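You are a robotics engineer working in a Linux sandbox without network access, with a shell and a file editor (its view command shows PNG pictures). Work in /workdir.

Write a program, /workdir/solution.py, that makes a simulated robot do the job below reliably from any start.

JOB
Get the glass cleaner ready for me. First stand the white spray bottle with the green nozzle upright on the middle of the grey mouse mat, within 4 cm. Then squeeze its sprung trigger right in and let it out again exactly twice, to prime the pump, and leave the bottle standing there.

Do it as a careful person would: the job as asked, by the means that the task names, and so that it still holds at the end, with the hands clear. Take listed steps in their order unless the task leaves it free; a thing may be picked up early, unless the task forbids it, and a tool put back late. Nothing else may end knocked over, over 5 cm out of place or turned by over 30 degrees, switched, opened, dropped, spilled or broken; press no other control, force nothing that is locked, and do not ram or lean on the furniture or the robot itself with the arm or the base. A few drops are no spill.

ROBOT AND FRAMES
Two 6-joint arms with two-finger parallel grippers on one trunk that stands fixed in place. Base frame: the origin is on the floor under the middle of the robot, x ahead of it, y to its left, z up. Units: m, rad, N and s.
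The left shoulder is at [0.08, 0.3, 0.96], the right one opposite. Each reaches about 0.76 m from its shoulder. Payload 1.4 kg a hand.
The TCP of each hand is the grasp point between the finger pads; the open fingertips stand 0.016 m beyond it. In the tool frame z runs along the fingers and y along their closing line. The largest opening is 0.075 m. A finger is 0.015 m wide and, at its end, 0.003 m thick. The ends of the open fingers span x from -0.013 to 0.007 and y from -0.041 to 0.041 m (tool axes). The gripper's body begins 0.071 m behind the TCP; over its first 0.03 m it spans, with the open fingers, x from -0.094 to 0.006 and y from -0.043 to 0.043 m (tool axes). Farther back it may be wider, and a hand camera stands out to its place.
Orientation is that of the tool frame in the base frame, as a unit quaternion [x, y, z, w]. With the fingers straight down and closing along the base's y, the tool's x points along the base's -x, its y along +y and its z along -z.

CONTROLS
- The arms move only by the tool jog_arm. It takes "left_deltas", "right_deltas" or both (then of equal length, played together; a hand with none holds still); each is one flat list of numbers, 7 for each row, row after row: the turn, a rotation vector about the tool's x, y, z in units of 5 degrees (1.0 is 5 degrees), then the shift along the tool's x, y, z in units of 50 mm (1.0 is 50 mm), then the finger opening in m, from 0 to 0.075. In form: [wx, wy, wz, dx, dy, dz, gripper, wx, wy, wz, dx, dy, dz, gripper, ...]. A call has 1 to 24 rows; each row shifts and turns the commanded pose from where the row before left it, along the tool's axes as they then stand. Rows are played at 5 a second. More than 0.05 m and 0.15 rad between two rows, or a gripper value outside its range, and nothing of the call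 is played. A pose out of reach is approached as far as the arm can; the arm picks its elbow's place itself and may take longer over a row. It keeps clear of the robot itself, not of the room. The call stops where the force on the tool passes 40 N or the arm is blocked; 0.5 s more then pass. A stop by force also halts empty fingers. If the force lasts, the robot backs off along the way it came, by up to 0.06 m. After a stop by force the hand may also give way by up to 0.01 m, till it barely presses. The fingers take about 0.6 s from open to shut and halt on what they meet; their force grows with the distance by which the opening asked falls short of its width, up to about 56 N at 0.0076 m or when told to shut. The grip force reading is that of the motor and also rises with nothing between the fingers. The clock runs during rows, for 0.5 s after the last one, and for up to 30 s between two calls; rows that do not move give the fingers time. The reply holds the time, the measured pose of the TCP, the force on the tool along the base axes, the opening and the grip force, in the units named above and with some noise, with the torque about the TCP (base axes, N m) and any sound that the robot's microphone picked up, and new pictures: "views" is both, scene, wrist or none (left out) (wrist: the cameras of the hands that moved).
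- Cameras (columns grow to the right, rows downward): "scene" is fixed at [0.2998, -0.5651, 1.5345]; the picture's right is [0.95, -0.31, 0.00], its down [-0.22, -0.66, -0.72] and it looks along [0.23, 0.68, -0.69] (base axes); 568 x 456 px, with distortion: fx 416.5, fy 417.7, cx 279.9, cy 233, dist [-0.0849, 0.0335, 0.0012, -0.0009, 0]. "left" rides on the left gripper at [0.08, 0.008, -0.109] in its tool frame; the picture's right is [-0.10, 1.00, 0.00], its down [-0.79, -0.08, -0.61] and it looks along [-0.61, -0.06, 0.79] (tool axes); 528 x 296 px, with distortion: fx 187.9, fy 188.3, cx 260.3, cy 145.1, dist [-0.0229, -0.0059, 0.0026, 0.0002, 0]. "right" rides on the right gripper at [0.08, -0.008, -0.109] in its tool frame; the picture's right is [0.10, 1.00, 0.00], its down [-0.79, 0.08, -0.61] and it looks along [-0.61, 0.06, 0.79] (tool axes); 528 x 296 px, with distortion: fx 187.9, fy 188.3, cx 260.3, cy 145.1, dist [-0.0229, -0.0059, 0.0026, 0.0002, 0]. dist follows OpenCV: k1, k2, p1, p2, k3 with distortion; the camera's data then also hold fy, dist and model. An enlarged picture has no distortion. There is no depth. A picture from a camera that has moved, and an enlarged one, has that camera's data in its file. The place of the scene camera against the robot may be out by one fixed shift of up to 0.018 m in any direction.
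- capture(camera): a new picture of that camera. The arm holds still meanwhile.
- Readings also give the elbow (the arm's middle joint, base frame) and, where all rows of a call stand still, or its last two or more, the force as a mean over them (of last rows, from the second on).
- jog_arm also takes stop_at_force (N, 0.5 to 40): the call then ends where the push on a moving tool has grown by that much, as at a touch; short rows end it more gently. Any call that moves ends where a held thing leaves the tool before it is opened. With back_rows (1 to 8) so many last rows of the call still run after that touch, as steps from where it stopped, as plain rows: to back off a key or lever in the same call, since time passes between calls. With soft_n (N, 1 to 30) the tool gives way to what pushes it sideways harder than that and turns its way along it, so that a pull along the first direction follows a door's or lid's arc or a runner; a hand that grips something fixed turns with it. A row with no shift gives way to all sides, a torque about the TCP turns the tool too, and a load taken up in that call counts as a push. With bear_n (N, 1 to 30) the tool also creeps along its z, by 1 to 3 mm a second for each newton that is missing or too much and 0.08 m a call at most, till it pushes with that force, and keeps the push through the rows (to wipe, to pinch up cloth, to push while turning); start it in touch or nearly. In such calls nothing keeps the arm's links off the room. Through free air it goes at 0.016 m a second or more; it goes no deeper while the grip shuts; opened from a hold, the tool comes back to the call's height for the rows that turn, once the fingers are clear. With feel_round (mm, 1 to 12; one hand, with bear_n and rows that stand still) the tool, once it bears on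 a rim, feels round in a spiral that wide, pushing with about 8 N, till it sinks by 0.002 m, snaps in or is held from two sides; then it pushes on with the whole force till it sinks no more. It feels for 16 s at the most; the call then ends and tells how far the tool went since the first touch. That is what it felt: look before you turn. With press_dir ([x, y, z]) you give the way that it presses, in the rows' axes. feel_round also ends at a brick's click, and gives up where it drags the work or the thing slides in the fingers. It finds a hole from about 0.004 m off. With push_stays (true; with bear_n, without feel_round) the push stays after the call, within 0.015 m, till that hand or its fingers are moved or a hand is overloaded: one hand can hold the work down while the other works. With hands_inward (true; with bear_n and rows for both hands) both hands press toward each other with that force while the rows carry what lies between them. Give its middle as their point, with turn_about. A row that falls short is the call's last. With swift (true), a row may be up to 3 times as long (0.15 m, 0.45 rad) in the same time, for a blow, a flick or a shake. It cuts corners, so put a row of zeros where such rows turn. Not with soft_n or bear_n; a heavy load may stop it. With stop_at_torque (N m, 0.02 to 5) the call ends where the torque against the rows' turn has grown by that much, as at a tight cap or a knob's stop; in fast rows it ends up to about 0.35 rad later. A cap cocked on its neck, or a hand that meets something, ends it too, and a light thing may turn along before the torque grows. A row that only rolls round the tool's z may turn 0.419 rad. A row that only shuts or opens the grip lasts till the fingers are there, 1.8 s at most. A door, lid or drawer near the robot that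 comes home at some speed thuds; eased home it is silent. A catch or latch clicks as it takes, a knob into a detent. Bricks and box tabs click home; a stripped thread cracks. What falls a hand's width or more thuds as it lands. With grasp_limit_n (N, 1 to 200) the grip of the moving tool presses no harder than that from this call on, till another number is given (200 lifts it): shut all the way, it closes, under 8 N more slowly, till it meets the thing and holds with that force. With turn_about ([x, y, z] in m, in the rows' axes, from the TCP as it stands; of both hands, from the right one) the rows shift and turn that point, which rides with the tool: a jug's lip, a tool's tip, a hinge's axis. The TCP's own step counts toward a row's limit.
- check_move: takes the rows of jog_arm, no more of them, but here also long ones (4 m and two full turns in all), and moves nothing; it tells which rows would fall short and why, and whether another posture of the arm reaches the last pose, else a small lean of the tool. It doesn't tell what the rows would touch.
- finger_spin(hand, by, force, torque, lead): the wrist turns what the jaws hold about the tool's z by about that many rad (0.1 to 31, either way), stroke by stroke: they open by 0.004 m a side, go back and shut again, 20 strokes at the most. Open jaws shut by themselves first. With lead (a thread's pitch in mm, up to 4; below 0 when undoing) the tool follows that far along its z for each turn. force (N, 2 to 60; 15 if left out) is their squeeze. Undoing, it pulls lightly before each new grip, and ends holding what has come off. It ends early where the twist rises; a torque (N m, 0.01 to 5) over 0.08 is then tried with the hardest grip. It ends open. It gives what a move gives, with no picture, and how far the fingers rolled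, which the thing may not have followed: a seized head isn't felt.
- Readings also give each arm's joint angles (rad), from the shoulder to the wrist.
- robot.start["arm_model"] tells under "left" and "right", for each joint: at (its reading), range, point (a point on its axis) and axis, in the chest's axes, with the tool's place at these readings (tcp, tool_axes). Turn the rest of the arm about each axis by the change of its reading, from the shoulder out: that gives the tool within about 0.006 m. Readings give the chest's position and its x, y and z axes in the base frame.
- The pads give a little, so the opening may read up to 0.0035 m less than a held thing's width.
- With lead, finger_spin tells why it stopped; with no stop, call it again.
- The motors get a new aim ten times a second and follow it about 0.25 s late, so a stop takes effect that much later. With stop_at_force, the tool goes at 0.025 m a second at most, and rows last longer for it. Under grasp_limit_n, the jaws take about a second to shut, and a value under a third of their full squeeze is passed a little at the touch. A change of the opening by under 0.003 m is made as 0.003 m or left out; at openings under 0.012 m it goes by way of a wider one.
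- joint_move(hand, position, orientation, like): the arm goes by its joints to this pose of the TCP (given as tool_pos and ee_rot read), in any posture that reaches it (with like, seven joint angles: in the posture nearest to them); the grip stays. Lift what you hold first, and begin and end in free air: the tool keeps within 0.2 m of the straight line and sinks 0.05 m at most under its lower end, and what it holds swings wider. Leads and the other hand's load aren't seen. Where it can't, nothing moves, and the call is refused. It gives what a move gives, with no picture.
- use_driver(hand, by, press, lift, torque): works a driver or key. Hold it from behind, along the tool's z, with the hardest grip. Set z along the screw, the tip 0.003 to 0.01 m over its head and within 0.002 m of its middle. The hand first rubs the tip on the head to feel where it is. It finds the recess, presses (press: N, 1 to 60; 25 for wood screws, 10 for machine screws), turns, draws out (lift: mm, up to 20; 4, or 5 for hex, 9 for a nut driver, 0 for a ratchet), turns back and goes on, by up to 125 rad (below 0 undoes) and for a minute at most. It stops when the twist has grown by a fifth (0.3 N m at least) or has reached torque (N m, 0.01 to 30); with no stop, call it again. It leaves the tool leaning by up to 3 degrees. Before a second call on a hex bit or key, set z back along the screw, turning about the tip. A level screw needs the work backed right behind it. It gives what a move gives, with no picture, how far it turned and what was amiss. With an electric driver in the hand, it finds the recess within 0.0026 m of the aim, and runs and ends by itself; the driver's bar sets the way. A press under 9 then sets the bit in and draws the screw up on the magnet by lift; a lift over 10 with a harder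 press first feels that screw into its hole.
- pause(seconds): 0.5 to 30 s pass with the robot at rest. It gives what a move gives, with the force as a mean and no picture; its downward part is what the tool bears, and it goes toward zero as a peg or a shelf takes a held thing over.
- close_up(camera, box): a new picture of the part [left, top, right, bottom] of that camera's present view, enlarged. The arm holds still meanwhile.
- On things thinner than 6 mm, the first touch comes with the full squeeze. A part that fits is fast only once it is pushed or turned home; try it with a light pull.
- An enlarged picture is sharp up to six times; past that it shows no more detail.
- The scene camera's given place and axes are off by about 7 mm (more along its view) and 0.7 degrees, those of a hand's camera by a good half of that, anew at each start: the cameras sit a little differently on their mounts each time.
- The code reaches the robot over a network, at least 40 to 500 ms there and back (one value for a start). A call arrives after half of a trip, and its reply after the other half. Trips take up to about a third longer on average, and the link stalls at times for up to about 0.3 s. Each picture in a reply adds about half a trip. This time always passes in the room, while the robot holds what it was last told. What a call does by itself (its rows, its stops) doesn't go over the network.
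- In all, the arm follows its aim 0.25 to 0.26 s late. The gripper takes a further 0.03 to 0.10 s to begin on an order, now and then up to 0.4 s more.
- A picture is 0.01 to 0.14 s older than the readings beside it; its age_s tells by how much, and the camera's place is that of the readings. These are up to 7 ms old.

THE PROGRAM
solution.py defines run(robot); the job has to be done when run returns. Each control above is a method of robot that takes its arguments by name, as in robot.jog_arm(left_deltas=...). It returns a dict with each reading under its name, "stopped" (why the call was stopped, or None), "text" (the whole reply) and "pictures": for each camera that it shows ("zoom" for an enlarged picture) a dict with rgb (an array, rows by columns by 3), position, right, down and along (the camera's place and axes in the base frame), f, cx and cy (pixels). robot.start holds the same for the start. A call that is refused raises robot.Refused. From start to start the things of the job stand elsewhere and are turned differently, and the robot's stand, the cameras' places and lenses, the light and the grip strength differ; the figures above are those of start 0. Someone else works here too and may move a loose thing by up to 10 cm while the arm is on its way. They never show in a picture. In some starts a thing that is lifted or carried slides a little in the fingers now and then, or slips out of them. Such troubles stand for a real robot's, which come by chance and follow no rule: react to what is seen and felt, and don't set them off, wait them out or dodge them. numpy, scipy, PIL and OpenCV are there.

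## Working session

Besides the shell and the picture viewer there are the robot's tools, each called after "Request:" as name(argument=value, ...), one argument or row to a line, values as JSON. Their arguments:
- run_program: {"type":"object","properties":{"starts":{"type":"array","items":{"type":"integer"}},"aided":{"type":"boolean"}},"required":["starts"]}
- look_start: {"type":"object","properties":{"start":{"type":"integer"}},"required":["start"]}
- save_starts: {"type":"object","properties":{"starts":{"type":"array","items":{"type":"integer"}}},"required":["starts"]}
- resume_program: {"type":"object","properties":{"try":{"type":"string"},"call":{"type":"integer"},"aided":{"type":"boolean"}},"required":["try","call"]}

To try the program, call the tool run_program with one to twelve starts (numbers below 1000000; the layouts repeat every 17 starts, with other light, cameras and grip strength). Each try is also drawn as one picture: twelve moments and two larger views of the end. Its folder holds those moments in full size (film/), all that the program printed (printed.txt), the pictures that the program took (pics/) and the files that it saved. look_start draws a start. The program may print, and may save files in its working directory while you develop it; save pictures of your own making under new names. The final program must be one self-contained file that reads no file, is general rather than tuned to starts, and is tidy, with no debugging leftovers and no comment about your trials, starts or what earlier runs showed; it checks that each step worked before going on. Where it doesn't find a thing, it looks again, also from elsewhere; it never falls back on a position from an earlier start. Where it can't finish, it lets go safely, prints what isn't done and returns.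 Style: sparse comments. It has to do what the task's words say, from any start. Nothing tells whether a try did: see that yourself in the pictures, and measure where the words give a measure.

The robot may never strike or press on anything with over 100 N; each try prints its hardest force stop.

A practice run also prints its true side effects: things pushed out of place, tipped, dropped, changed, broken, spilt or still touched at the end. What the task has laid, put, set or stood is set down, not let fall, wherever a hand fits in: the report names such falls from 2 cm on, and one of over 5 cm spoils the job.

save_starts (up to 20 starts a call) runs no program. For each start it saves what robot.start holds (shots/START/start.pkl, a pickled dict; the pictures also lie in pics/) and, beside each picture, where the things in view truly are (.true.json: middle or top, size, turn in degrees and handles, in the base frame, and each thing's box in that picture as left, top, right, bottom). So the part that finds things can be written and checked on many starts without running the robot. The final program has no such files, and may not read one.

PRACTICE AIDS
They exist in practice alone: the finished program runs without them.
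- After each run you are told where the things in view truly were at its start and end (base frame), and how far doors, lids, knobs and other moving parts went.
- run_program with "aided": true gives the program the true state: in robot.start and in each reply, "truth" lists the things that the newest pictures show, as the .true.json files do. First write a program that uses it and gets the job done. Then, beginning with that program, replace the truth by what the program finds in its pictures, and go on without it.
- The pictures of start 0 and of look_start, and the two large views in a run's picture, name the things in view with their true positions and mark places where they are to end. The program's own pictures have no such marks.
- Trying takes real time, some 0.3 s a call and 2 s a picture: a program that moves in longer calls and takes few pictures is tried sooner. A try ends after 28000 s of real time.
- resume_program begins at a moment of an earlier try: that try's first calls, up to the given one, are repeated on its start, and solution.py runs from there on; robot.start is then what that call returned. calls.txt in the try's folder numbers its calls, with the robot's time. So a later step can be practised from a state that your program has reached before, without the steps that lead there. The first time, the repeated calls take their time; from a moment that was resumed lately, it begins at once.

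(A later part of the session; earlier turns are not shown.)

Request:
run_program(
  starts=[3400,3401,3402,3403,3404,3405,3406,3407,3413,3414,3415,3416],
  aided=false,
)

```text
start 3400: the program ran to its end; ended at 228 s after 110 calls; force stops 0; side effects: glass spray tipped; glass spray was dropped, not set down; spray bottle was let fall 10 cm into its place; picture: runs/039_start3400/film.png
truly, at the start (base frame, m): spray bottle middle [0.736, 0.059, 0.935], turned 117.0 degrees; mouse mat middle [0.511, 0.288, 0.802], turned -109.0 degrees; spray bottle trigger middle [0.753, 0.026, 1.025], turned to -0.0 degrees (shut 0.0, open 20.0); yellow order book cover middle [0.651, 0.251, 0.63], turned to -0.0 degrees (shut 0.0, open 185.0); mobile phone middle [0.75, 0.258, 0.805], turned -115.0 degrees; yellow order book middle [0.647, 0.25, 0.625], turned -6.0 degrees; dial middle [0.78, 0.49, 0.848], turned to 0.0 degrees (shut 0.0, open 355.0); timer middle [0.78, 0.49, 0.817], turned -100.0 degrees
truly, at the end (base frame, m): spray bottle middle [0.828, 0.184, 0.827], turned 160.0 degrees; mouse mat middle [0.511, 0.288, 0.802], turned -109.0 degrees; spray bottle trigger middle [0.894, 0.256, 0.825], turned to -0.0 degrees (shut 0.0, open 20.0)
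truly, parts that move: spray bottle trigger turns from 0 (shut) to 20 (open) degrees: -0 at the start, -0 to -0 on the way, -0 at the end; yellow order book cover turns from 0 (shut) to 185 (open) degrees: -0 at the start, -0 to -0 on the way, -0 at the end; dial turns from 0 (shut) to 355 (open) degrees: 0 at the start, 0 to 0 on the way, 0 at the end; tablet cover turns from 0 (shut) to 180 (open) degrees: -0 at the start, -0 to -0 on the way, -0 at the end; red hardback notebook cover turns from 0 (shut) to 185 (open) degrees: -0 at the start, -0 to -0 on the way, -0 at the end; lilac notebook cover turns from 0 (shut) to 180 (open) degrees: 0 at the start, 0 to 0 on the way, 0 at the end; white notebook cover turns from 0 (shut) to 180 (open) degrees: 0 at the start, 0 to 0 on the way, 0 at the end; maroon notebook cover turns from 0 (shut) to 180 (open) degrees: 0 at the start, 0 to 0 on the way, 0 at the end
Setback: the left arm did not get through: stopped in row 8 (left hand): the held thing left the tool; the commanded pose is now the measured one
Setback: the standing bottle or the mat is not to be seen
Setback: the standing bottle or the mat is not to be seen
Setback: the standing bottle or the mat is not to be seen
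Not done: the bottle was not seen standing on the middle of the mat.
Not done: the trigger was squeezed 0 of 2 times.

start 3401: the program ran to its end; ended at 110 s after 49 calls; force stops 0; side effects: none; picture: runs/039_start3401/film.png
truly, at the start (base frame, m): spray bottle middle [0.654, -0.092, 0.935], turned 174.0 degrees; mouse mat middle [0.502, 0.199, 0.802], turned 88.0 degrees; spray bottle trigger middle [0.691, -0.096, 1.025], turned to -0.0 degrees (shut 0.0, open 20.0); dial middle [0.78, 0.34, 0.848], turned to 0.0 degrees (shut 0.0, open 355.0); timer middle [0.78, 0.34, 0.817], turned -100.0 degrees; mobile phone middle [0.75, 0.108, 0.805], turned -115.0 degrees; yellow order book cover middle [0.651, 0.101, 0.63], turned to -0.0 degrees (shut 0.0, open 185.0); yellow order book middle [0.647, 0.1, 0.625], turned -6.0 degrees
truly, at the end (base frame, m): spray bottle middle [0.505, 0.192, 0.938], turned 137.0 degrees; mouse mat middle [0.502, 0.199, 0.802], turned 88.0 degrees; spray bottle trigger middle [0.531, 0.167, 1.029], turned to -0.0 degrees (shut 0.0, open 20.0)
truly, parts that move: spray bottle trigger turns from 0 (shut) to 20 (open) degrees: -0 at the start, -0 to 20 on the way, -0 at the end; dial turns from 0 (shut) to 355 (open) degrees: 0 at the start, 0 to 0 on the way, 0 at the end; yellow order book cover turns from 0 (shut) to 185 (open) degrees: -0 at the start, -0 to -0 on the way, -0 at the end; top drawer slides from 0 (shut) to 300 (open) mm: 0 at the start, 0 to 0 on the way, 0 at the end; red hardback notebook cover turns from 0 (shut) to 185 (open) degrees: -0 at the start, -0 to -0 on the way, -0 at the end; lilac notebook cover turns from 0 (shut) to 180 (open) degrees: 0 at the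 start, 0 to 0 on the way, 0 at the end; white notebook cover turns from 0 (shut) to 180 (open) degrees: 0 at the start, 0 to 0 on the way, 0 at the end; tablet cover turns from 0 (shut) to 180 (open) degrees: -0 at the start, -0 to -0 on the way, -0 at the end
Done: the bottle stands on the middle of the mat and its pump is primed.

start 3402: the program ran to its end; ended at 339 s after 122 calls; force stops 0; side effects: none; picture: runs/039_start3402/film.png
truly, at the start (base frame, m): spray bottle middle [0.71, -0.129, 0.935], turned 180.0 degrees; mouse mat middle [0.521, 0.106, 0.802], turned -97.0 degrees; spray bottle trigger middle [0.746, -0.129, 1.025], turned to -0.0 degrees (shut 0.0, open 20.0); dial middle [0.78, 0.34, 0.848], turned to 0.0 degrees (shut 0.0, open 355.0); timer middle [0.78, 0.34, 0.817], turned -100.0 degrees; mobile phone middle [0.75, 0.108, 0.805], turned -115.0 degrees; yellow order book cover middle [0.651, 0.101, 0.63], turned to -0.0 degrees (shut 0.0, open 185.0); yellow order book middle [0.647, 0.1, 0.625], turned -6.0 degrees
truly, at the end (base frame, m): spray bottle middle [0.515, 0.099, 0.938], turned 117.0 degrees; mouse mat middle [0.521, 0.106, 0.802], turned -97.0 degrees; spray bottle trigger middle [0.532, 0.067, 1.029], turned to -0.0 degrees (shut 0.0, open 20.0); keyboard middle [0.65, 0.665, 0.813], turned -88.0 degrees
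truly, parts that move: spray bottle trigger turns from 0 (shut) to 20 (open) degrees: -0 at the start, -0 to 20 on the way, -0 at the end; dial turns from 0 (shut) to 355 (open) degrees: 0 at the start, 0 to 0 on the way, 0 at the end; yellow order book cover turns from 0 (shut) to 185 (open) degrees: -0 at the start, -0 to -0 on the way, -0 at the end; red hardback notebook cover turns from 0 (shut) to 185 (open) degrees: -0 at the start, -0 to -0 on the way, -0 at the end; lilac notebook cover turns from 0 (shut) to 180 (open) degrees: 0 at the start, 0 to 0 on the way, 0 at the end; white notebook cover turns from 0 (shut) to 180 (open) degrees: 0 at the start, 0 to 0 on the way, 0 at the end; red diary cover turns from 0 (shut) to 185 (open) degrees: -0 at the start, -0 to -0 on the way, -0 at the end; pink exercise book cover turns from 0 (shut) to 185 (open) degrees: -0 at the start, -0 to -0 on the way, -0 at the end
Done: the bottle stands on the middle of the mat and its pump is primed.

start 3403: the program ran to its end; ended at 271 s after 111 calls; force stops 0; side effects: none; picture: runs/039_start3403/film.png
truly, at the start (base frame, m): spray bottle middle [0.692, -0.116, 0.935], turned -150.0 degrees; mouse mat middle [0.498, 0.096, 0.802], turned 105.0 degrees; spray bottle trigger middle [0.724, -0.097, 1.025], turned to -0.0 degrees (shut 0.0, open 20.0); dial middle [0.78, 0.34, 0.848], turned to 0.0 degrees (shut 0.0, open 355.0); timer middle [0.78, 0.34, 0.817], turned -100.0 degrees; mobile phone middle [0.75, 0.108, 0.805], turned -115.0 degrees; yellow order book cover middle [0.651, 0.101, 0.63], turned to -0.0 degrees (shut 0.0, open 185.0); yellow order book middle [0.647, 0.1, 0.625], turned -6.0 degrees
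truly, at the end (base frame, m): spray bottle middle [0.488, 0.07, 0.938], turned -58.0 degrees; mouse mat middle [0.498, 0.096, 0.802], turned 105.0 degrees; spray bottle trigger middle [0.468, 0.101, 1.029], turned to -0.0 degrees (shut 0.0, open 20.0)
truly, parts that move: spray bottle trigger turns from 0 (shut) to 20 (open) degrees: -0 at the start, -0 to 20 on the way, -0 at the end; dial turns from 0 (shut) to 355 (open) degrees: 0 at the start, 0 to 0 on the way, 0 at the end; yellow order book cover turns from 0 (shut) to 185 (open) degrees: -0 at the start, -0 to -0 on the way, -0 at the end; maroon notebook cover turns from 0 (shut) to 180 (open) degrees: 0 at the start, 0 to 0 on the way, 0 at the end; lilac notebook cover turns from 0 (shut) to 180 (open) degrees: 0 at the start, 0 to 0 on the way, 0 at the end; white notebook cover turns from 0 (shut) to 180 (open) degrees: 0 at the start, 0 to 0 on the way, 0 at the end; tablet cover turns from 0 (shut) to 180 (open) degrees: -0 at the start, -0 to -0 on the way, -0 at the end; computer power button slides from 0 (shut) to 2 (open) mm: -0 at the start, -0 to -0 on the way, -0 at the end
Done: the bottle stands on the middle of the mat and its pump is primed.

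start 3404: the program ran to its end; ended at 145 s after 56 calls; force stops 0; side effects: none; picture: runs/039_start3404/film.png
truly, at the start (base frame, m): spray bottle middle [0.627, -0.145, 0.935], turned 104.0 degrees; mouse mat middle [0.541, 0.181, 0.802], turned 24.0 degrees; spray bottle trigger middle [0.635, -0.181, 1.025], turned to -0.0 degrees (shut 0.0, open 20.0); dial middle [0.83, 0.29, 0.848], turned to 0.0 degrees (shut 0.0, open 355.0); timer middle [0.83, 0.29, 0.817], turned -100.0 degrees; keyboard middle [0.7, 0.615, 0.813], turned -88.0 degrees
truly, at the end (base frame, m): spray bottle middle [0.544, 0.174, 0.938], turned 116.0 degrees; mouse mat middle [0.541, 0.181, 0.802], turned 24.0 degrees; spray bottle trigger middle [0.56, 0.141, 1.029], turned to -0.0 degrees (shut 0.0, open 20.0); computer mouse middle [0.48, 0.95, 0.819], turned -90.0 degrees
truly, parts that move: spray bottle trigger turns from 0 (shut) to 20 (open) degrees: -0 at the start, -0 to 20 on the way, -0 at the end; dial turns from 0 (shut) to 355 (open) degrees: 0 at the start, 0 to 0 on the way, 0 at the end; red hardback notebook cover turns from 0 (shut) to 185 (open) degrees: -0 at the start, -0 to -0 on the way, -0 at the end; maroon notebook cover turns from 0 (shut) to 180 (open) degrees: 0 at the start, 0 to 0 on the way, 0 at the end; yellow order book cover turns from 0 (shut) to 185 (open) degrees: -0 at the start, -0 to -0 on the way, -0 at the end; lilac notebook cover turns from 0 (shut) to 180 (open) degrees: 0 at the start, 0 to 0 on the way, 0 at the end; white notebook cover turns from 0 (shut) to 180 (open) degrees: 0 at the start, 0 to 0 on the way, 0 at the end; tablet cover turns from 0 (shut) to 180 (open) degrees: -0 at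 the start, -0 to -0 on the way, -0 at the end
Done: the bottle stands on the middle of the mat and its pump is primed.

start 3405: the program ran to its end; ended at 184 s after 74 calls; force stops 0; side effects: none; picture: runs/039_start3405/film.png
truly, at the start (base frame, m): spray bottle middle [0.692, -0.049, 0.935], turned 144.0 degrees; mouse mat middle [0.491, 0.174, 0.802], turned -107.0 degrees; spray bottle trigger middle [0.722, -0.071, 1.025], turned to -0.0 degrees (shut 0.0, open 20.0); mobile phone middle [0.75, 0.158, 0.805], turned -115.0 degrees; yellow order book cover middle [0.651, 0.151, 0.63], turned to -0.0 degrees (shut 0.0, open 185.0); yellow order book middle [0.647, 0.15, 0.625], turned -6.0 degrees; dial middle [0.78, 0.39, 0.848], turned to 0.0 degrees (shut 0.0, open 355.0); timer middle [0.78, 0.39, 0.817], turned -100.0 degrees
truly, at the end (base frame, m): spray bottle middle [0.476, 0.17, 0.938], turned 107.0 degrees; mouse mat middle [0.491, 0.174, 0.802], turned -107.0 degrees; spray bottle trigger middle [0.487, 0.135, 1.029], turned to -0.0 degrees (shut 0.0, open 20.0); keyboard middle [0.65, 0.715, 0.813], turned -88.0 degrees
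truly, parts that move: spray bottle trigger turns from 0 (shut) to 20 (open) degrees: -0 at the start, -0 to 20 on the way, -0 at the end; yellow order book cover turns from 0 (shut) to 185 (open) degrees: -0 at the start, -0 to -0 on the way, -0 at the end; dial turns from 0 (shut) to 355 (open) degrees: 0 at the start, 0 to 0 on the way, 0 at the end; red hardback notebook cover turns from 0 (shut) to 185 (open) degrees: -0 at the start, -0 to -0 on the way, -0 at the end; lilac notebook cover turns from 0 (shut) to 180 (open) degrees: 0 at the start, 0 to 0 on the way, 0 at the end; white notebook cover turns from 0 (shut) to 180 (open) degrees: 0 at the start, 0 to 0 on the way, 0 at the end; red diary cover turns from 0 (shut) to 185 (open) degrees: -0 at the start, -0 to -0 on the way, -0 at the end; pink exercise book cover turns from 0 (shut) to 185 (open) degrees: -0 at the start, -0 to -0 on the way, -0 at the end
Done: the bottle stands on the middle of the mat and its pump is primed.

start 3406: the program ran to its end; ended at 125 s after 59 calls; force stops 0; side effects: none; picture: runs/039_start3406/film.png
truly, at the start (base frame, m): spray bottle middle [0.752, -0.185, 0.935], turned -86.0 degrees; mouse mat middle [0.444, -0.043, 0.802], turned 92.0 degrees; spray bottle trigger middle [0.75, -0.148, 1.025], turned to -0.0 degrees (shut 0.0, open 20.0); dial middle [0.73, 0.24, 0.848], turned to 0.0 degrees (shut 0.0, open 355.0); timer middle [0.73, 0.24, 0.817], turned -100.0 degrees; keyboard middle [0.6, 0.565, 0.813], turned -88.0 degrees; mobile phone middle [0.7, 0.008, 0.805], turned -115.0 degrees; top drawer middle [0.701, -0.406, 0.595], slid to 0.0 (shut 0.0, open 0.3); yellow order book cover middle [0.601, 0.001, 0.63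], turned to -0.0 degrees (shut 0.0, open 185.0); yellow order book middle [0.597, 0.0, 0.625], turned -6.0 degrees; computer power button middle [0.815, 0.152, 0.918], slid to -0.0 (shut 0.0, open 0.002); red hardback notebook middle [0.84, -0.328, 0.864], turned 0.0 degrees; lilac notebook middle [0.841, -0.349, 0.85], turned -1.0 degrees; plastic folder middle [0.842, -0.303, 0.851], turned 0.0 degrees; maroon notebook middle [0.844, -0.311, 0.849], turned 0.0 degrees; red hardback notebook cover middle [0.843, -0.334, 0.865], turned to -0.0 degrees (shut 0.0, open 185.0)
truly, at the end (base frame, m): spray bottle middle [0.441, -0.039, 0.938], turned -86.0 degrees; mouse mat middle [0.444, -0.043, 0.802], turned 92.0 degrees; spray bottle trigger middle [0.439, -0.002, 1.029], turned to -0.0 degrees (shut 0.0, open 20.0); keyboard middle [0.6, 0.565, 0.813], turned -88.0 degrees
truly, parts that move: spray bottle trigger turns from 0 (shut) to 20 (open) degrees: -0 at the start, -0 to 20 on the way, -0 at the end; dial turns from 0 (shut) to 355 (open) degrees: 0 at the start, 0 to 0 on the way, 0 at the end; top drawer slides from 0 (shut) to 300 (open) mm: 0 at the start, 0 to 0 on the way, 0 at the end; yellow order book cover turns from 0 (shut) to 185 (open) degrees: -0 at the start, -0 to -0 on the way, -0 at the end; computer power button slides from 0 (shut) to 2 (open) mm: -0 at the start, -0 to -0 on the way, -0 at the end; red hardback notebook cover turns from 0 (shut) to 185 (open) degrees: -0 at the start, -0 to -0 on the way, -0 at the end; maroon notebook cover turns from 0 (shut) to 180 (open) degrees: 0 at the start, 0 to 0 on the way, 0 at the end; lilac notebook cover turns from 0 (shut) to 180 (open) degrees: 0 at the start, 0 to 0 on the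 way, 0 at the end
Done: the bottle stands on the middle of the mat and its pump is primed.

start 3407: the program ran to its end; ended at 112 s after 48 calls; force stops 0; side effects: none; picture: runs/039_start3407/film.png
truly, at the start (base frame, m): spray bottle middle [0.711, -0.118, 0.935], turned 155.0 degrees; mouse mat middle [0.496, 0.113, 0.802], turned 144.0 degrees; spray bottle trigger middle [0.745, -0.133, 1.025], turned to -0.0 degrees (shut 0.0, open 20.0); dial middle [0.78, 0.34, 0.848], turned to 0.0 degrees (shut 0.0, open 355.0); timer middle [0.78, 0.34, 0.817], turned -100.0 degrees; mobile phone middle [0.75, 0.108, 0.805], turned -115.0 degrees; yellow order book cover middle [0.651, 0.101, 0.63], turned to -0.0 degrees (shut 0.0, open 185.0); yellow order book middle [0.647, 0.1, 0.625], turned -6.0 degrees
truly, at the end (base frame, m): spray bottle middle [0.501, 0.104, 0.938], turned 130.0 degrees; mouse mat middle [0.496, 0.113, 0.802], turned 144.0 degrees; spray bottle trigger middle [0.525, 0.076, 1.029], turned to -0.0 degrees (shut 0.0, open 20.0); keyboard middle [0.65, 0.665, 0.813], turned -88.0 degrees
truly, parts that move: spray bottle trigger turns from 0 (shut) to 20 (open) degrees: -0 at the start, -0 to 20 on the way, -0 at the end; dial turns from 0 (shut) to 355 (open) degrees: 0 at the start, 0 to 0 on the way, 0 at the end; yellow order book cover turns from 0 (shut) to 185 (open) degrees: -0 at the start, -0 to -0 on the way, -0 at the end; red hardback notebook cover turns from 0 (shut) to 185 (open) degrees: -0 at the start, -0 to -0 on the way, -0 at the end; maroon notebook cover turns from 0 (shut) to 180 (open) degrees: 0 at the start, 0 to 0 on the way, 0 at the end; lilac notebook cover turns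 from 0 (shut) to 180 (open) degrees: 0 at the start, 0 to 0 on the way, 0 at the end; white notebook cover turns from 0 (shut) to 180 (open) degrees: 0 at the start, 0 to 0 on the way, 0 at the end; red diary cover turns from 0 (shut) to 185 (open) degrees: -0 at the start, -0 to -0 on the way, -0 at the end
Done: the bottle stands on the middle of the mat and its pump is primed.

start 3413: the program ran to its end; ended at 156 s after 69 calls; force stops 0; side effects: none; picture: runs/039_start3413/film.png
truly, at the start (base frame, m): spray bottle middle [0.685, -0.082, 0.935], turned -170.0 degrees; mouse mat middle [0.491, 0.216, 0.802], turned 44.0 degrees; spray bottle trigger middle [0.722, -0.075, 1.025], turned to -0.0 degrees (shut 0.0, open 20.0); dial middle [0.78, 0.34, 0.848], turned to 0.0 degrees (shut 0.0, open 355.0); timer middle [0.78, 0.34, 0.817], turned -100.0 degrees; mobile phone middle [0.75, 0.108, 0.805], turned -115.0 degrees; yellow order book cover middle [0.651, 0.101, 0.63], turned to -0.0 degrees (shut 0.0, open 185.0); yellow order book middle [0.647, 0.1, 0.625], turned -6.0 degrees
truly, at the end (base frame, m): spray bottle middle [0.48, 0.208, 0.938], turned 133.0 degrees; mouse mat middle [0.491, 0.216, 0.802], turned 44.0 degrees; spray bottle trigger middle [0.505, 0.182, 1.029], turned to -0.0 degrees (shut 0.0, open 20.0); keyboard middle [0.65, 0.665, 0.813], turned -88.0 degrees
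truly, parts that move: spray bottle trigger turns from 0 (shut) to 20 (open) degrees: -0 at the start, -0 to 20 on the way, -0 at the end; dial turns from 0 (shut) to 355 (open) degrees: 0 at the start, 0 to 0 on the way, 0 at the end; yellow order book cover turns from 0 (shut) to 185 (open) degrees: -0 at the start, -0 to -0 on the way, -0 at the end; red hardback notebook cover turns from 0 (shut) to 185 (open) degrees: -0 at the start, -0 to -0 on the way, -0 at the end; lilac notebook cover turns from 0 (shut) to 180 (open) degrees: 0 at the start, 0 to 0 on the way, 0 at the end; white notebook cover turns from 0 (shut) to 180 (open) degrees: 0 at the start, 0 to 0 on the way, 0 at the end; red diary cover turns from 0 (shut) to 185 (open) degrees: -0 at the start, -0 to -0 on the way, -0 at the end; pink exercise book cover turns from 0 (shut) to 185 (open) degrees: -0 at the start, -0 to -0 on the way, -0 at the end
Done: the bottle stands on the middle of the mat and its pump is primed.

start 3414: the program ran to its end; ended at 184 s after 78 calls; force stops 0; side effects: none; picture: runs/039_start3414/film.png
truly, at the start (base frame, m): spray bottle middle [0.752, -0.033, 0.935], turned -131.0 degrees; mouse mat middle [0.519, 0.232, 0.802], turned 79.0 degrees; spray bottle trigger middle [0.776, -0.005, 1.025], turned to -0.0 degrees (shut 0.0, open 20.0); mobile phone middle [0.75, 0.158, 0.805], turned -115.0 degrees; yellow order book cover middle [0.651, 0.151, 0.63], turned to -0.0 degrees (shut 0.0, open 185.0); dial middle [0.78, 0.39, 0.848], turned to 0.0 degrees (shut 0.0, open 355.0); yellow order book middle [0.647, 0.15, 0.625], turned -6.0 degrees; timer middle [0.78, 0.39, 0.817], turned -100.0 degrees
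truly, at the end (base frame, m): spray bottle middle [0.514, 0.234, 0.938], turned -64.0 degrees; mouse mat middle [0.519, 0.232, 0.802], turned 79.0 degrees; spray bottle trigger middle [0.498, 0.267, 1.029], turned to -0.0 degrees (shut 0.0, open 20.0)
truly, parts that move: spray bottle trigger turns from 0 (shut) to 20 (open) degrees: -0 at the start, -0 to 20 on the way, -0 at the end; yellow order book cover turns from 0 (shut) to 185 (open) degrees: -0 at the start, -0 to -0 on the way, -0 at the end; dial turns from 0 (shut) to 355 (open) degrees: 0 at the start, 0 to 0 on the way, 0 at the end; red hardback notebook cover turns from 0 (shut) to 185 (open) degrees: -0 at the start, -0 to -0 on the way, -0 at the end; lilac notebook cover turns from 0 (shut) to 180 (open) degrees: 0 at the start, 0 to 0 on the way, 0 at the end; white notebook cover turns from 0 (shut) to 180 (open) degrees: 0 at the start, 0 to 0 on the way, 0 at the end; maroon notebook cover turns from 0 (shut) to 180 (open) degrees: 0 at the start, 0 to 0 on the way, 0 at the end; tablet cover turns from 0 (shut) to 180 (open) degrees: -0 at the start, -0 to -0 on the way, -0 at the end
Done: the bottle stands on the middle of the mat and its pump is primed.

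start 3415: the program ran to its end; ended at 123 s after 53 calls; force stops 0; side effects: none; picture: runs/039_start3415/film.png
truly, at the start (base frame, m): spray bottle middle [0.742, -0.036, 0.935], turned -106.0 degrees; mouse mat middle [0.547, 0.118, 0.802], turned -98.0 degrees; spray bottle trigger middle [0.751, 0.0, 1.025], turned to -0.0 degrees (shut 0.0, open 20.0); yellow order book cover middle [0.701, 0.151, 0.63], turned to -0.0 degrees (shut 0.0, open 185.0); yellow order book middle [0.697, 0.15, 0.625], turned -6.0 degrees; mobile phone middle [0.8, 0.158, 0.805], turned -115.0 degrees; dial middle [0.83, 0.39, 0.848], turned to 0.0 degrees (shut 0.0, open 355.0); timer middle [0.83, 0.39, 0.817], turned -100.0 degrees
truly, at the end (base frame, m): spray bottle middle [0.542, 0.109, 0.938], turned -77.0 degrees; mouse mat middle [0.547, 0.118, 0.802], turned -98.0 degrees; spray bottle trigger middle [0.534, 0.145, 1.029], turned to -0.0 degrees (shut 0.0, open 20.0)
truly, parts that move: spray bottle trigger turns from 0 (shut) to 20 (open) degrees: -0 at the start, -0 to 20 on the way, -0 at the end; yellow order book cover turns from 0 (shut) to 185 (open) degrees: -0 at the start, -0 to -0 on the way, -0 at the end; dial turns from 0 (shut) to 355 (open) degrees: 0 at the start, 0 to 0 on the way, 0 at the end; red hardback notebook cover turns from 0 (shut) to 185 (open) degrees: -0 at the start, -0 to -0 on the way, -0 at the end; lilac notebook cover turns from 0 (shut) to 180 (open) degrees: 0 at the start, 0 to 0 on the way, 0 at the end; maroon notebook cover turns from 0 (shut) to 180 (open) degrees: 0 at the start, 0 to 0 on the way, 0 at the end; white notebook cover turns from 0 (shut) to 180 (open) degrees: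 0 at the start, 0 to 0 on the way, 0 at the end; tablet cover turns from 0 (shut) to 180 (open) degrees: -0 at the start, -0 to -0 on the way, -0 at the end
Done: the bottle stands on the middle of the mat and its pump is primed.

start 3416: the program ran to its end; ended at 111 s after 49 calls; force stops 0; side effects: none; picture: runs/039_start3416/film.png
truly, at the start (base frame, m): spray bottle middle [0.691, -0.103, 0.935], turned 164.0 degrees; mouse mat middle [0.498, 0.167, 0.802], turned -120.0 degrees; spray bottle trigger middle [0.727, -0.113, 1.025], turned to -0.0 degrees (shut 0.0, open 20.0); dial middle [0.78, 0.34, 0.848], turned to 0.0 degrees (shut 0.0, open 355.0); timer middle [0.78, 0.34, 0.817], turned -100.0 degrees; mobile phone middle [0.75, 0.108, 0.805], turned -115.0 degrees; yellow order book cover middle [0.651, 0.101, 0.63], turned to -0.0 degrees (shut 0.0, open 185.0); yellow order book middle [0.647, 0.1, 0.625], turned -6.0 degrees
truly, at the end (base frame, m): spray bottle middle [0.51, 0.166, 0.938], turned 141.0 degrees; mouse mat middle [0.498, 0.167, 0.802], turned -120.0 degrees; spray bottle trigger middle [0.539, 0.143, 1.029], turned to -0.0 degrees (shut 0.0, open 20.0); keyboard middle [0.65, 0.665, 0.813], turned -88.0 degrees
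truly, parts that move: spray bottle trigger turns from 0 (shut) to 20 (open) degrees: -0 at the start, -0 to 20 on the way, -0 at the end; dial turns from 0 (shut) to 355 (open) degrees: 0 at the start, 0 to 0 on the way, 0 at the end; yellow order book cover turns from 0 (shut) to 185 (open) degrees: -0 at the start, -0 to -0 on the way, -0 at the end; red hardback notebook cover turns from 0 (shut) to 185 (open) degrees: -0 at the start, -0 to -0 on the way, -0 at the end; lilac notebook cover turns from 0 (shut) to 180 (open) degrees: 0 at the start, 0 to 0 on the way, 0 at the end; white notebook cover turns from 0 (shut) to 180 (open) degrees: 0 at the start, 0 to 0 on the way, 0 at the end; red diary cover turns from 0 (shut) to 185 (open) degrees: -0 at the start, -0 to -0 on the way, -0 at the end; pink exercise book cover turns from 0 (shut) to 185 (open) degrees: -0 at the start, -0 to -0 on the way, -0 at the end
Done: the bottle stands on the middle of the mat and its pump is primed.
```

```bash
cd /workdir; ls; ls runs | tail -30; ls runs/039_start3400; cat runs/039_start3400/printed.txt; cat runs/039_start3400/calls.txt | tail -30
```

```text
build.sh
dev
pics
runs
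shots
solution.py
src
start0
034_start2007
034_start2008
034_start2009
034_start2010
034_start2011
034_start2012
035_start2009
036_start2009
037_start115
037_start14
037_start19
037_start20
037_start2009
037_start31
038_start115
038_start14
038_start19
038_start20
039_start3400
039_start3401
039_start3402
039_start3403
039_start3404
039_start3405
039_start3406
039_start3407
039_start3413
039_start3414
039_start3415
039_start3416
calls.txt
film
film.png
pics
printed.txt
solution.py
Setback: the left arm did not get through: stopped in row 8 (left hand): the held thing left the tool; the commanded pose is now the measured one
Setback: the standing bottle or the mat is not to be seen
Setback: the standing bottle or the mat is not to be seen
Setback: the standing bottle or the mat is not to be seen
Not done: the bottle was not seen standing on the middle of the mat.
Not done: the trigger was squeezed 0 of 2 times.
81 170.2 s jog_arm
82 170.3 s capture
83 172.0 s close_up
84 175.0 s jog_arm
85 176.9 s jog_arm
86 177.1 s capture
87 178.8 s close_up
88 182.7 s jog_arm
89 185.4 s jog_arm
90 185.6 s capture
91 187.2 s close_up
92 193.7 s jog_arm
93 193.8 s capture
94 195.6 s jog_arm
95 195.8 s capture
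96 197.9 s jog_arm
97 198.1 s capture
98 204.3 s jog_arm
99 205.3 s jog_arm
100 210.7 s jog_arm
101 210.9 s capture
102 212.3 s close_up
103 215.6 s jog_arm
104 215.7 s capture
105 216.9 s close_up
106 219.8 s jog_arm
107 219.9 s capture
108 220.8 s close_up
109 227.2 s jog_arm
110 228.2 s jog_arm
```

```bash
cd /workdir; wc -l src/*; cat src/50_job.py
```

```text
   67 src/00_head.py
   89 src/10_view.py
  262 src/20_bottle.py
   67 src/25_mat.py
   48 src/30_fingers.py
  276 src/40_hand.py
  280 src/50_job.py
 1089 total
# ---------------------------------------------------------------- the job

NECK_HEIGHT = 0.186
NECK_OPENING = 0.056
LOOSE = 0.039
DOUBT = 0.13
PARKING = np.array([55, 35, 70]) * DEG
SWEEP = np.array([15, 30, 45]) * DEG
TWISTS = np.array([40, 30, 20]) * DEG
SECURE = 58 * DEG
AWKWARD = 3.5


def neck_grip(angle):
    """The hand's pose on the neck, in the bottle's frame; from behind it stays lower, under the head's tail."""
    return drawn_back(frame(level(angle, -4 * DEG), [0, 0, NECK_HEIGHT - 0.004 * abs(np.cos(angle))]), 0.005)


def neck_cost(angle):
    """Grips from the side are best: there the head comes to rest on the fingers if the bottle slides."""
    return np.interp(abs(angle) / DEG, [20, 40, 60, 65, 75, 85, 90, 100], [5, 2.4, 2.4, 0.7, 0.25, 0.03, 0, 0.2])


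def has_slid(grip):
    return grip[2, 3] > NECK_HEIGHT + 0.008 or grip[2, 2] > np.sin(12 * DEG)


def trigger_grip(side):
    """The hand's pose with one finger behind the collar and one before the trigger."""
    return drawn_back(frame(level(side * np.pi / 2, -5 * DEG), [0.015, 0, 0.196]), 0.002)


class Job:
    """Places on the desk are compared within one camera's view; self.bottle is the pose that the hands go by."""

    def __init__(self, robot):
        self.robot = robot
        self.hands = [Hand(robot, side) for side in ("left", "right")]
        self.bottle = self.camera = self.seen = self.mat = None
        self.busy = self.held = None
        self.opening = OPEN
        self.lifted = self.placed = False
        self.squeezes = self.vain_surveys = 0

    def scene(self):
        return View(self.robot.capture(camera="scene")["pictures"]["scene"])

    def viewpoints(self):
        for yaw in PARKING:
            for hand in self.hands:
                hand.park(self.bottle, yaw)
            yield "scene", self.scene()
        for hand in self.hands:
            for yaw in SWEEP:
                yield hand.side, hand.look_round(self.bottle, yaw)
            hand.park(self.bottle, PARKING[0])

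    def survey(self):
        """Find the bottle and the mat in one view, with the arms out of the way."""
        for camera, view in self.viewpoints():
            bottle, mark = bottle_from_afar(view)
            if 0.4 < mark < 0.75:
                picture = zoom_on(self.robot, camera, view, apply(bottle, 0.7 * COLLAR), 0.19)
                bottle, mark = bottle_from_afar(View(picture, view.pose))
            if mark > 0.75 or mark > 0.65 and (self.bottle is None or gap(bottle, self.bottle) < 0.2):
                self.bottle = bottle
                mat, mark = mat_in(view, bottle, self.mat)
                if mark > 0.68:
                    self.camera, self.seen, self.mat, self.vain_surveys = camera, bottle, mat, 0
                    return
        self.vain_surveys += 1
        raise Trouble("the standing bottle or the mat is not to be seen")

    def way_left(self):
        """The shift from the bottle to the mat's middle, seen anew as far as the arm does not hide them."""
        if self.camera == "scene":
            view = self.scene()
            bottle, mark = bottle_from_afar(view)
            if mark > 0.68 and gap(bottle, self.bottle) < 0.06:
                self.seen = bottle
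            elif gap(self.seen, self.bottle) > 0.045:
                self.seen = self.bottle
            mat, mark = mat_in(view, self.seen, self.mat)
            if mark > 0.78:
                self.mat = mat
        return (self.mat - self.seen)[:3, 3] * [1, 1, 0]

    def squeeze_plan(self, bottle):
        plans = [(hand.effort(bottle @ trigger_grip(side)), hand, side) for hand in self.hands for side in (1, -1)]
        return min(plans, key=lambda plan: plan[0])

    def carry_plan(self, hands, angles):
        """The hand, its grip's angle and the bottle's turn that suit the lifting and the squeezing best."""
        middle, yaw, turns = self.mat[:3, 3], heading(self.bottle[:, 0]), np.arange(-80, 81, 10) * DEG
        later = [min(max(self.squeeze_plan(standing(middle, yaw + turn + slip))[0] for slip in (-0.15, 0.15)), 10)
                 for turn in turns]
        plans = []
        for hand, angle in product(hands, angles):
            grip = neck_grip(angle)
            cost = neck_cost(angle) + (hand.effort(self.bottle @ grip) if hand is not self.busy else 0)
            if cost < np.inf:
                plans += [(cost + hand.effort(standing(middle, yaw + turn) @ grip) + rest + 0.2 * turn ** 2,
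                           hand, angle, turn) for turn, rest in zip(turns, later)]
        cost, *plan = min(plans, key=lambda plan: plan[0], default=(np.inf,))
        if cost == np.inf:
            raise Trouble("the bottle or the mat is out of reach")
        return plan

    def in_place(self, hand, grip, tolerance):
        miss = inverse(self.bottle @ grip) @ hand.pose
        return np.abs(miss[:3, 3] * [0.75, 1, 0.75]).max() < tolerance and np.linalg.norm(rotvec(miss[:3, :3])) < 6 * DEG

    def relocate(self, hand):
        """Look at the bottle again. If it has left its place, find it first, so that the retreat keeps clear of it."""
        before, lost = self.bottle, None
        try:
            self.bottle = hand.locate(before)
        except Trouble as trouble:
            self.bottle, lost = hand.locate(before, DOUBT), trouble
        if gap(before, self.bottle) > 0.025:
            hand.misses.clear()
            raise Trouble("the bottle has moved")
        if lost:
            raise lost

    def settle(self, hand, grip, tolerance, speed=0.06):
        """Advance by sight till the hand has this pose against the bottle."""
        for slack in (1, 1, 1.5, 2):
            hand.advance(self.bottle @ grip, speed)
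            self.relocate(hand)
            if self.in_place(hand, grip, slack * tolerance):
                return
        raise Trouble("the hand does not get into place")

    def reach(self, hand, grips, opening):
        """Bring the fingers round the bottle in stages, in the first of the grips that proves to be within reach."""
        for other in self.hands:
            if other is not hand:
                other.park(self.bottle, PARKING[0])
        hand.calibrate()
        hand.opening = opening
        goal = self.bottle @ grips[0]
        hand.misses.append(heading(goal[:, 2]))
        standoff = min(STANDOFFS, key=lambda d: max(hand.strain(drawn_back(goal, d)), 0.9))
        hand.travel(drawn_back(goal, standoff), self.bottle)
        hand.calibrate()
        self.bottle = hand.locate(self.bottle, DOUBT)
        grip = next((g for g in grips if hand.reaches(self.bottle @ g)), None)
        if grip is None:
            raise Trouble("the bottle is out of this hand's reach")
        self.busy = hand
        self.settle(hand, drawn_back(grip, 0.1), 0.012, 0.1)
        self.settle(hand, drawn_back(grip, 0.045), 0.004)
        self.settle(hand, grip, 0.0035)
        hand.misses.pop()

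    def stand_up(self, hand):
        """Take the weight off the arm, and bring the bottle upright over its base as far as the wrist allows."""
        self.lifted = False
        for relieved in (False, True, True, True, True):
            self.held = hand.check_hold(self.held)
            bottle = hand.pose @ self.held
            self.bottle = standing(bottle[:3, 3], heading(bottle[:, 0]))
            if relieved and (bottle[2, 2] > np.cos(2 * DEG) or hand.cocked(hand.aim) > 0.88):
                return
            goal = self.bottle @ inverse(self.held)
            hand.aim_at(hand.aim @ inverse(hand.pose) @ goal if relieved else goal)

    def let_go(self):
        """Loosen the grip and draw back; a bottle that still leans on the fingers follows them onto its base."""
        hand = self.busy
        if hand is None:
            return
        if self.lifted and hand.holds:
            self.stand_up(hand)
        self.held, self.lifted = None, False
        if hand.opening < self.opening:
            hand.grip(*np.linspace(max(hand.width - 0.004, 0), self.opening, 5))
        room = (self.bottle - hand.pose)[:3, 3] @ unit(hand.pose[:3, 2] * [1, 1, 0])
        hand.withdraw(np.clip(0.105 - room, 0.02, 0.15))
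        self.busy = None

    def turn_round(self, hand, turn):
        """Turn the gripped bottle where it stands, so that it can be taken from the side."""
        grip = inverse(self.bottle) @ hand.pose
        hand.go(lambda t: self.bottle @ frame(rot(t * turn * UP)) @ grip, 0.08)
        self.stand_up(hand)

    def carry(self, hand, way, turn):
        for lift in (0.045, 0.025, 0.025):
            start = hand.pose @ self.held
            end = standing(start[:3, 3] + way, heading(start[:, 0]) + turn)
            self.lifted = True
            hand.hop(end @ inverse(self.held), lift)
            self.stand_up(hand)
            self.seen = shifted(self.bottle, (self.seen - start)[:3, 3])
            way, turn = self.way_left(), 0.0
            if np.linalg.norm(way) < 0.013 or has_slid(inverse(self.held)):
                return

    def place(self):
        hand, angle, _ = self.carry_plan(self.hands, np.arange(-100, 101, 5) * DEG)
        self.opening = LOOSE
        self.reach(hand, [neck_grip(part * angle) for part in (1, 0.92, 0.84, 0.76)], NECK_OPENING)
        way, grip = self.way_left(), inverse(self.bottle) @ hand.pose
        angle = heading(grip[:, 2])
        _, _, turn = self.carry_plan([hand], [angle])
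        twists = [t for t in -np.sign(angle) * TWISTS if hand.reaches(self.bottle @ neck_grip(angle + t))]
        self.held = inverse(grip)
        hand.grip(0.0, 0.0)
        hand.aim = hand.pose
        self.held = hand.check_hold(self.held)
        if abs(angle) < SECURE and twists:
            self.turn_round(hand, twists[0])
        else:
            self.carry(hand, way, turn)
        self.let_go()

    def squeeze(self, hand):
        """Press the trigger to its stop and let it out. The hand follows, so that the rear finger stays by the collar."""
        start, inward = hand.pose, -self.bottle[:3, 0]
        path = [shifted(start, d * inward) for d in (0, 0.002, 0.004) + (0.0055,) * 6]
        hand.grip(0.071, 0.067, 0.064)
        hand.play(path, [0.06, 0.056, 0.052, 0.048, 0.044, 0.04, 0.04, 0.04])
        pressed = 0.043 < hand.width < 0.055
        self.squeezes += pressed
        hand.play(path[::-1], [0.044, 0.048, 0.052, 0.056, 0.06, 0.066, OPEN, OPEN])
        if not pressed:
            raise Trouble("the trigger did not go right in")

    def prime(self):
        _, hand, side = self.squeeze_plan(self.bottle)
        grip, self.opening = trigger_grip(side), OPEN
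        self.reach(hand, [grip], OPEN)
        if np.linalg.norm(self.way_left()) > 0.036:
            raise Trouble("the bottle is no longer on the mat's middle")
        while self.squeezes < 2:
            if not self.in_place(hand, grip, 0.005):
                self.settle(hand, grip, 0.0035)
            self.squeeze(hand)
            self.relocate(hand)
        self.let_go()

    def step(self):
        """Look, and do what is next; True once all is done."""
        self.let_go()
        self.placed = False
        self.survey()
        self.placed = gap(self.seen, self.mat) < (0.03 if self.squeezes else 0.02)
        if self.placed and self.squeezes == 2:
            return True
        if self.placed and self.squeeze_plan(self.bottle)[0] < AWKWARD:
            self.prime()
        else:
            self.place()
        return False

    def give_up(self):
        try:
            self.let_go()
        except (Trouble, self.robot.Refused) as trouble:
            print(f"The hand could not draw back: {trouble}")
        if not self.placed:
            print("Not done: the bottle was not seen standing on the middle of the mat.")
        if self.squeezes < 2:
            print(f"Not done: the trigger was squeezed {self.squeezes} of 2 times.")


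def run(robot):
    job = Job(robot)
    for _ in range(14):
        try:
            if job.step():
                print("Done: the bottle stands on the middle of the mat and its pump is primed.")
                return
        except (Trouble, robot.Refused) as trouble:
            print(f"Setback: {trouble}")
            if job.vain_surveys == 3:
                break
    job.give_up()
```

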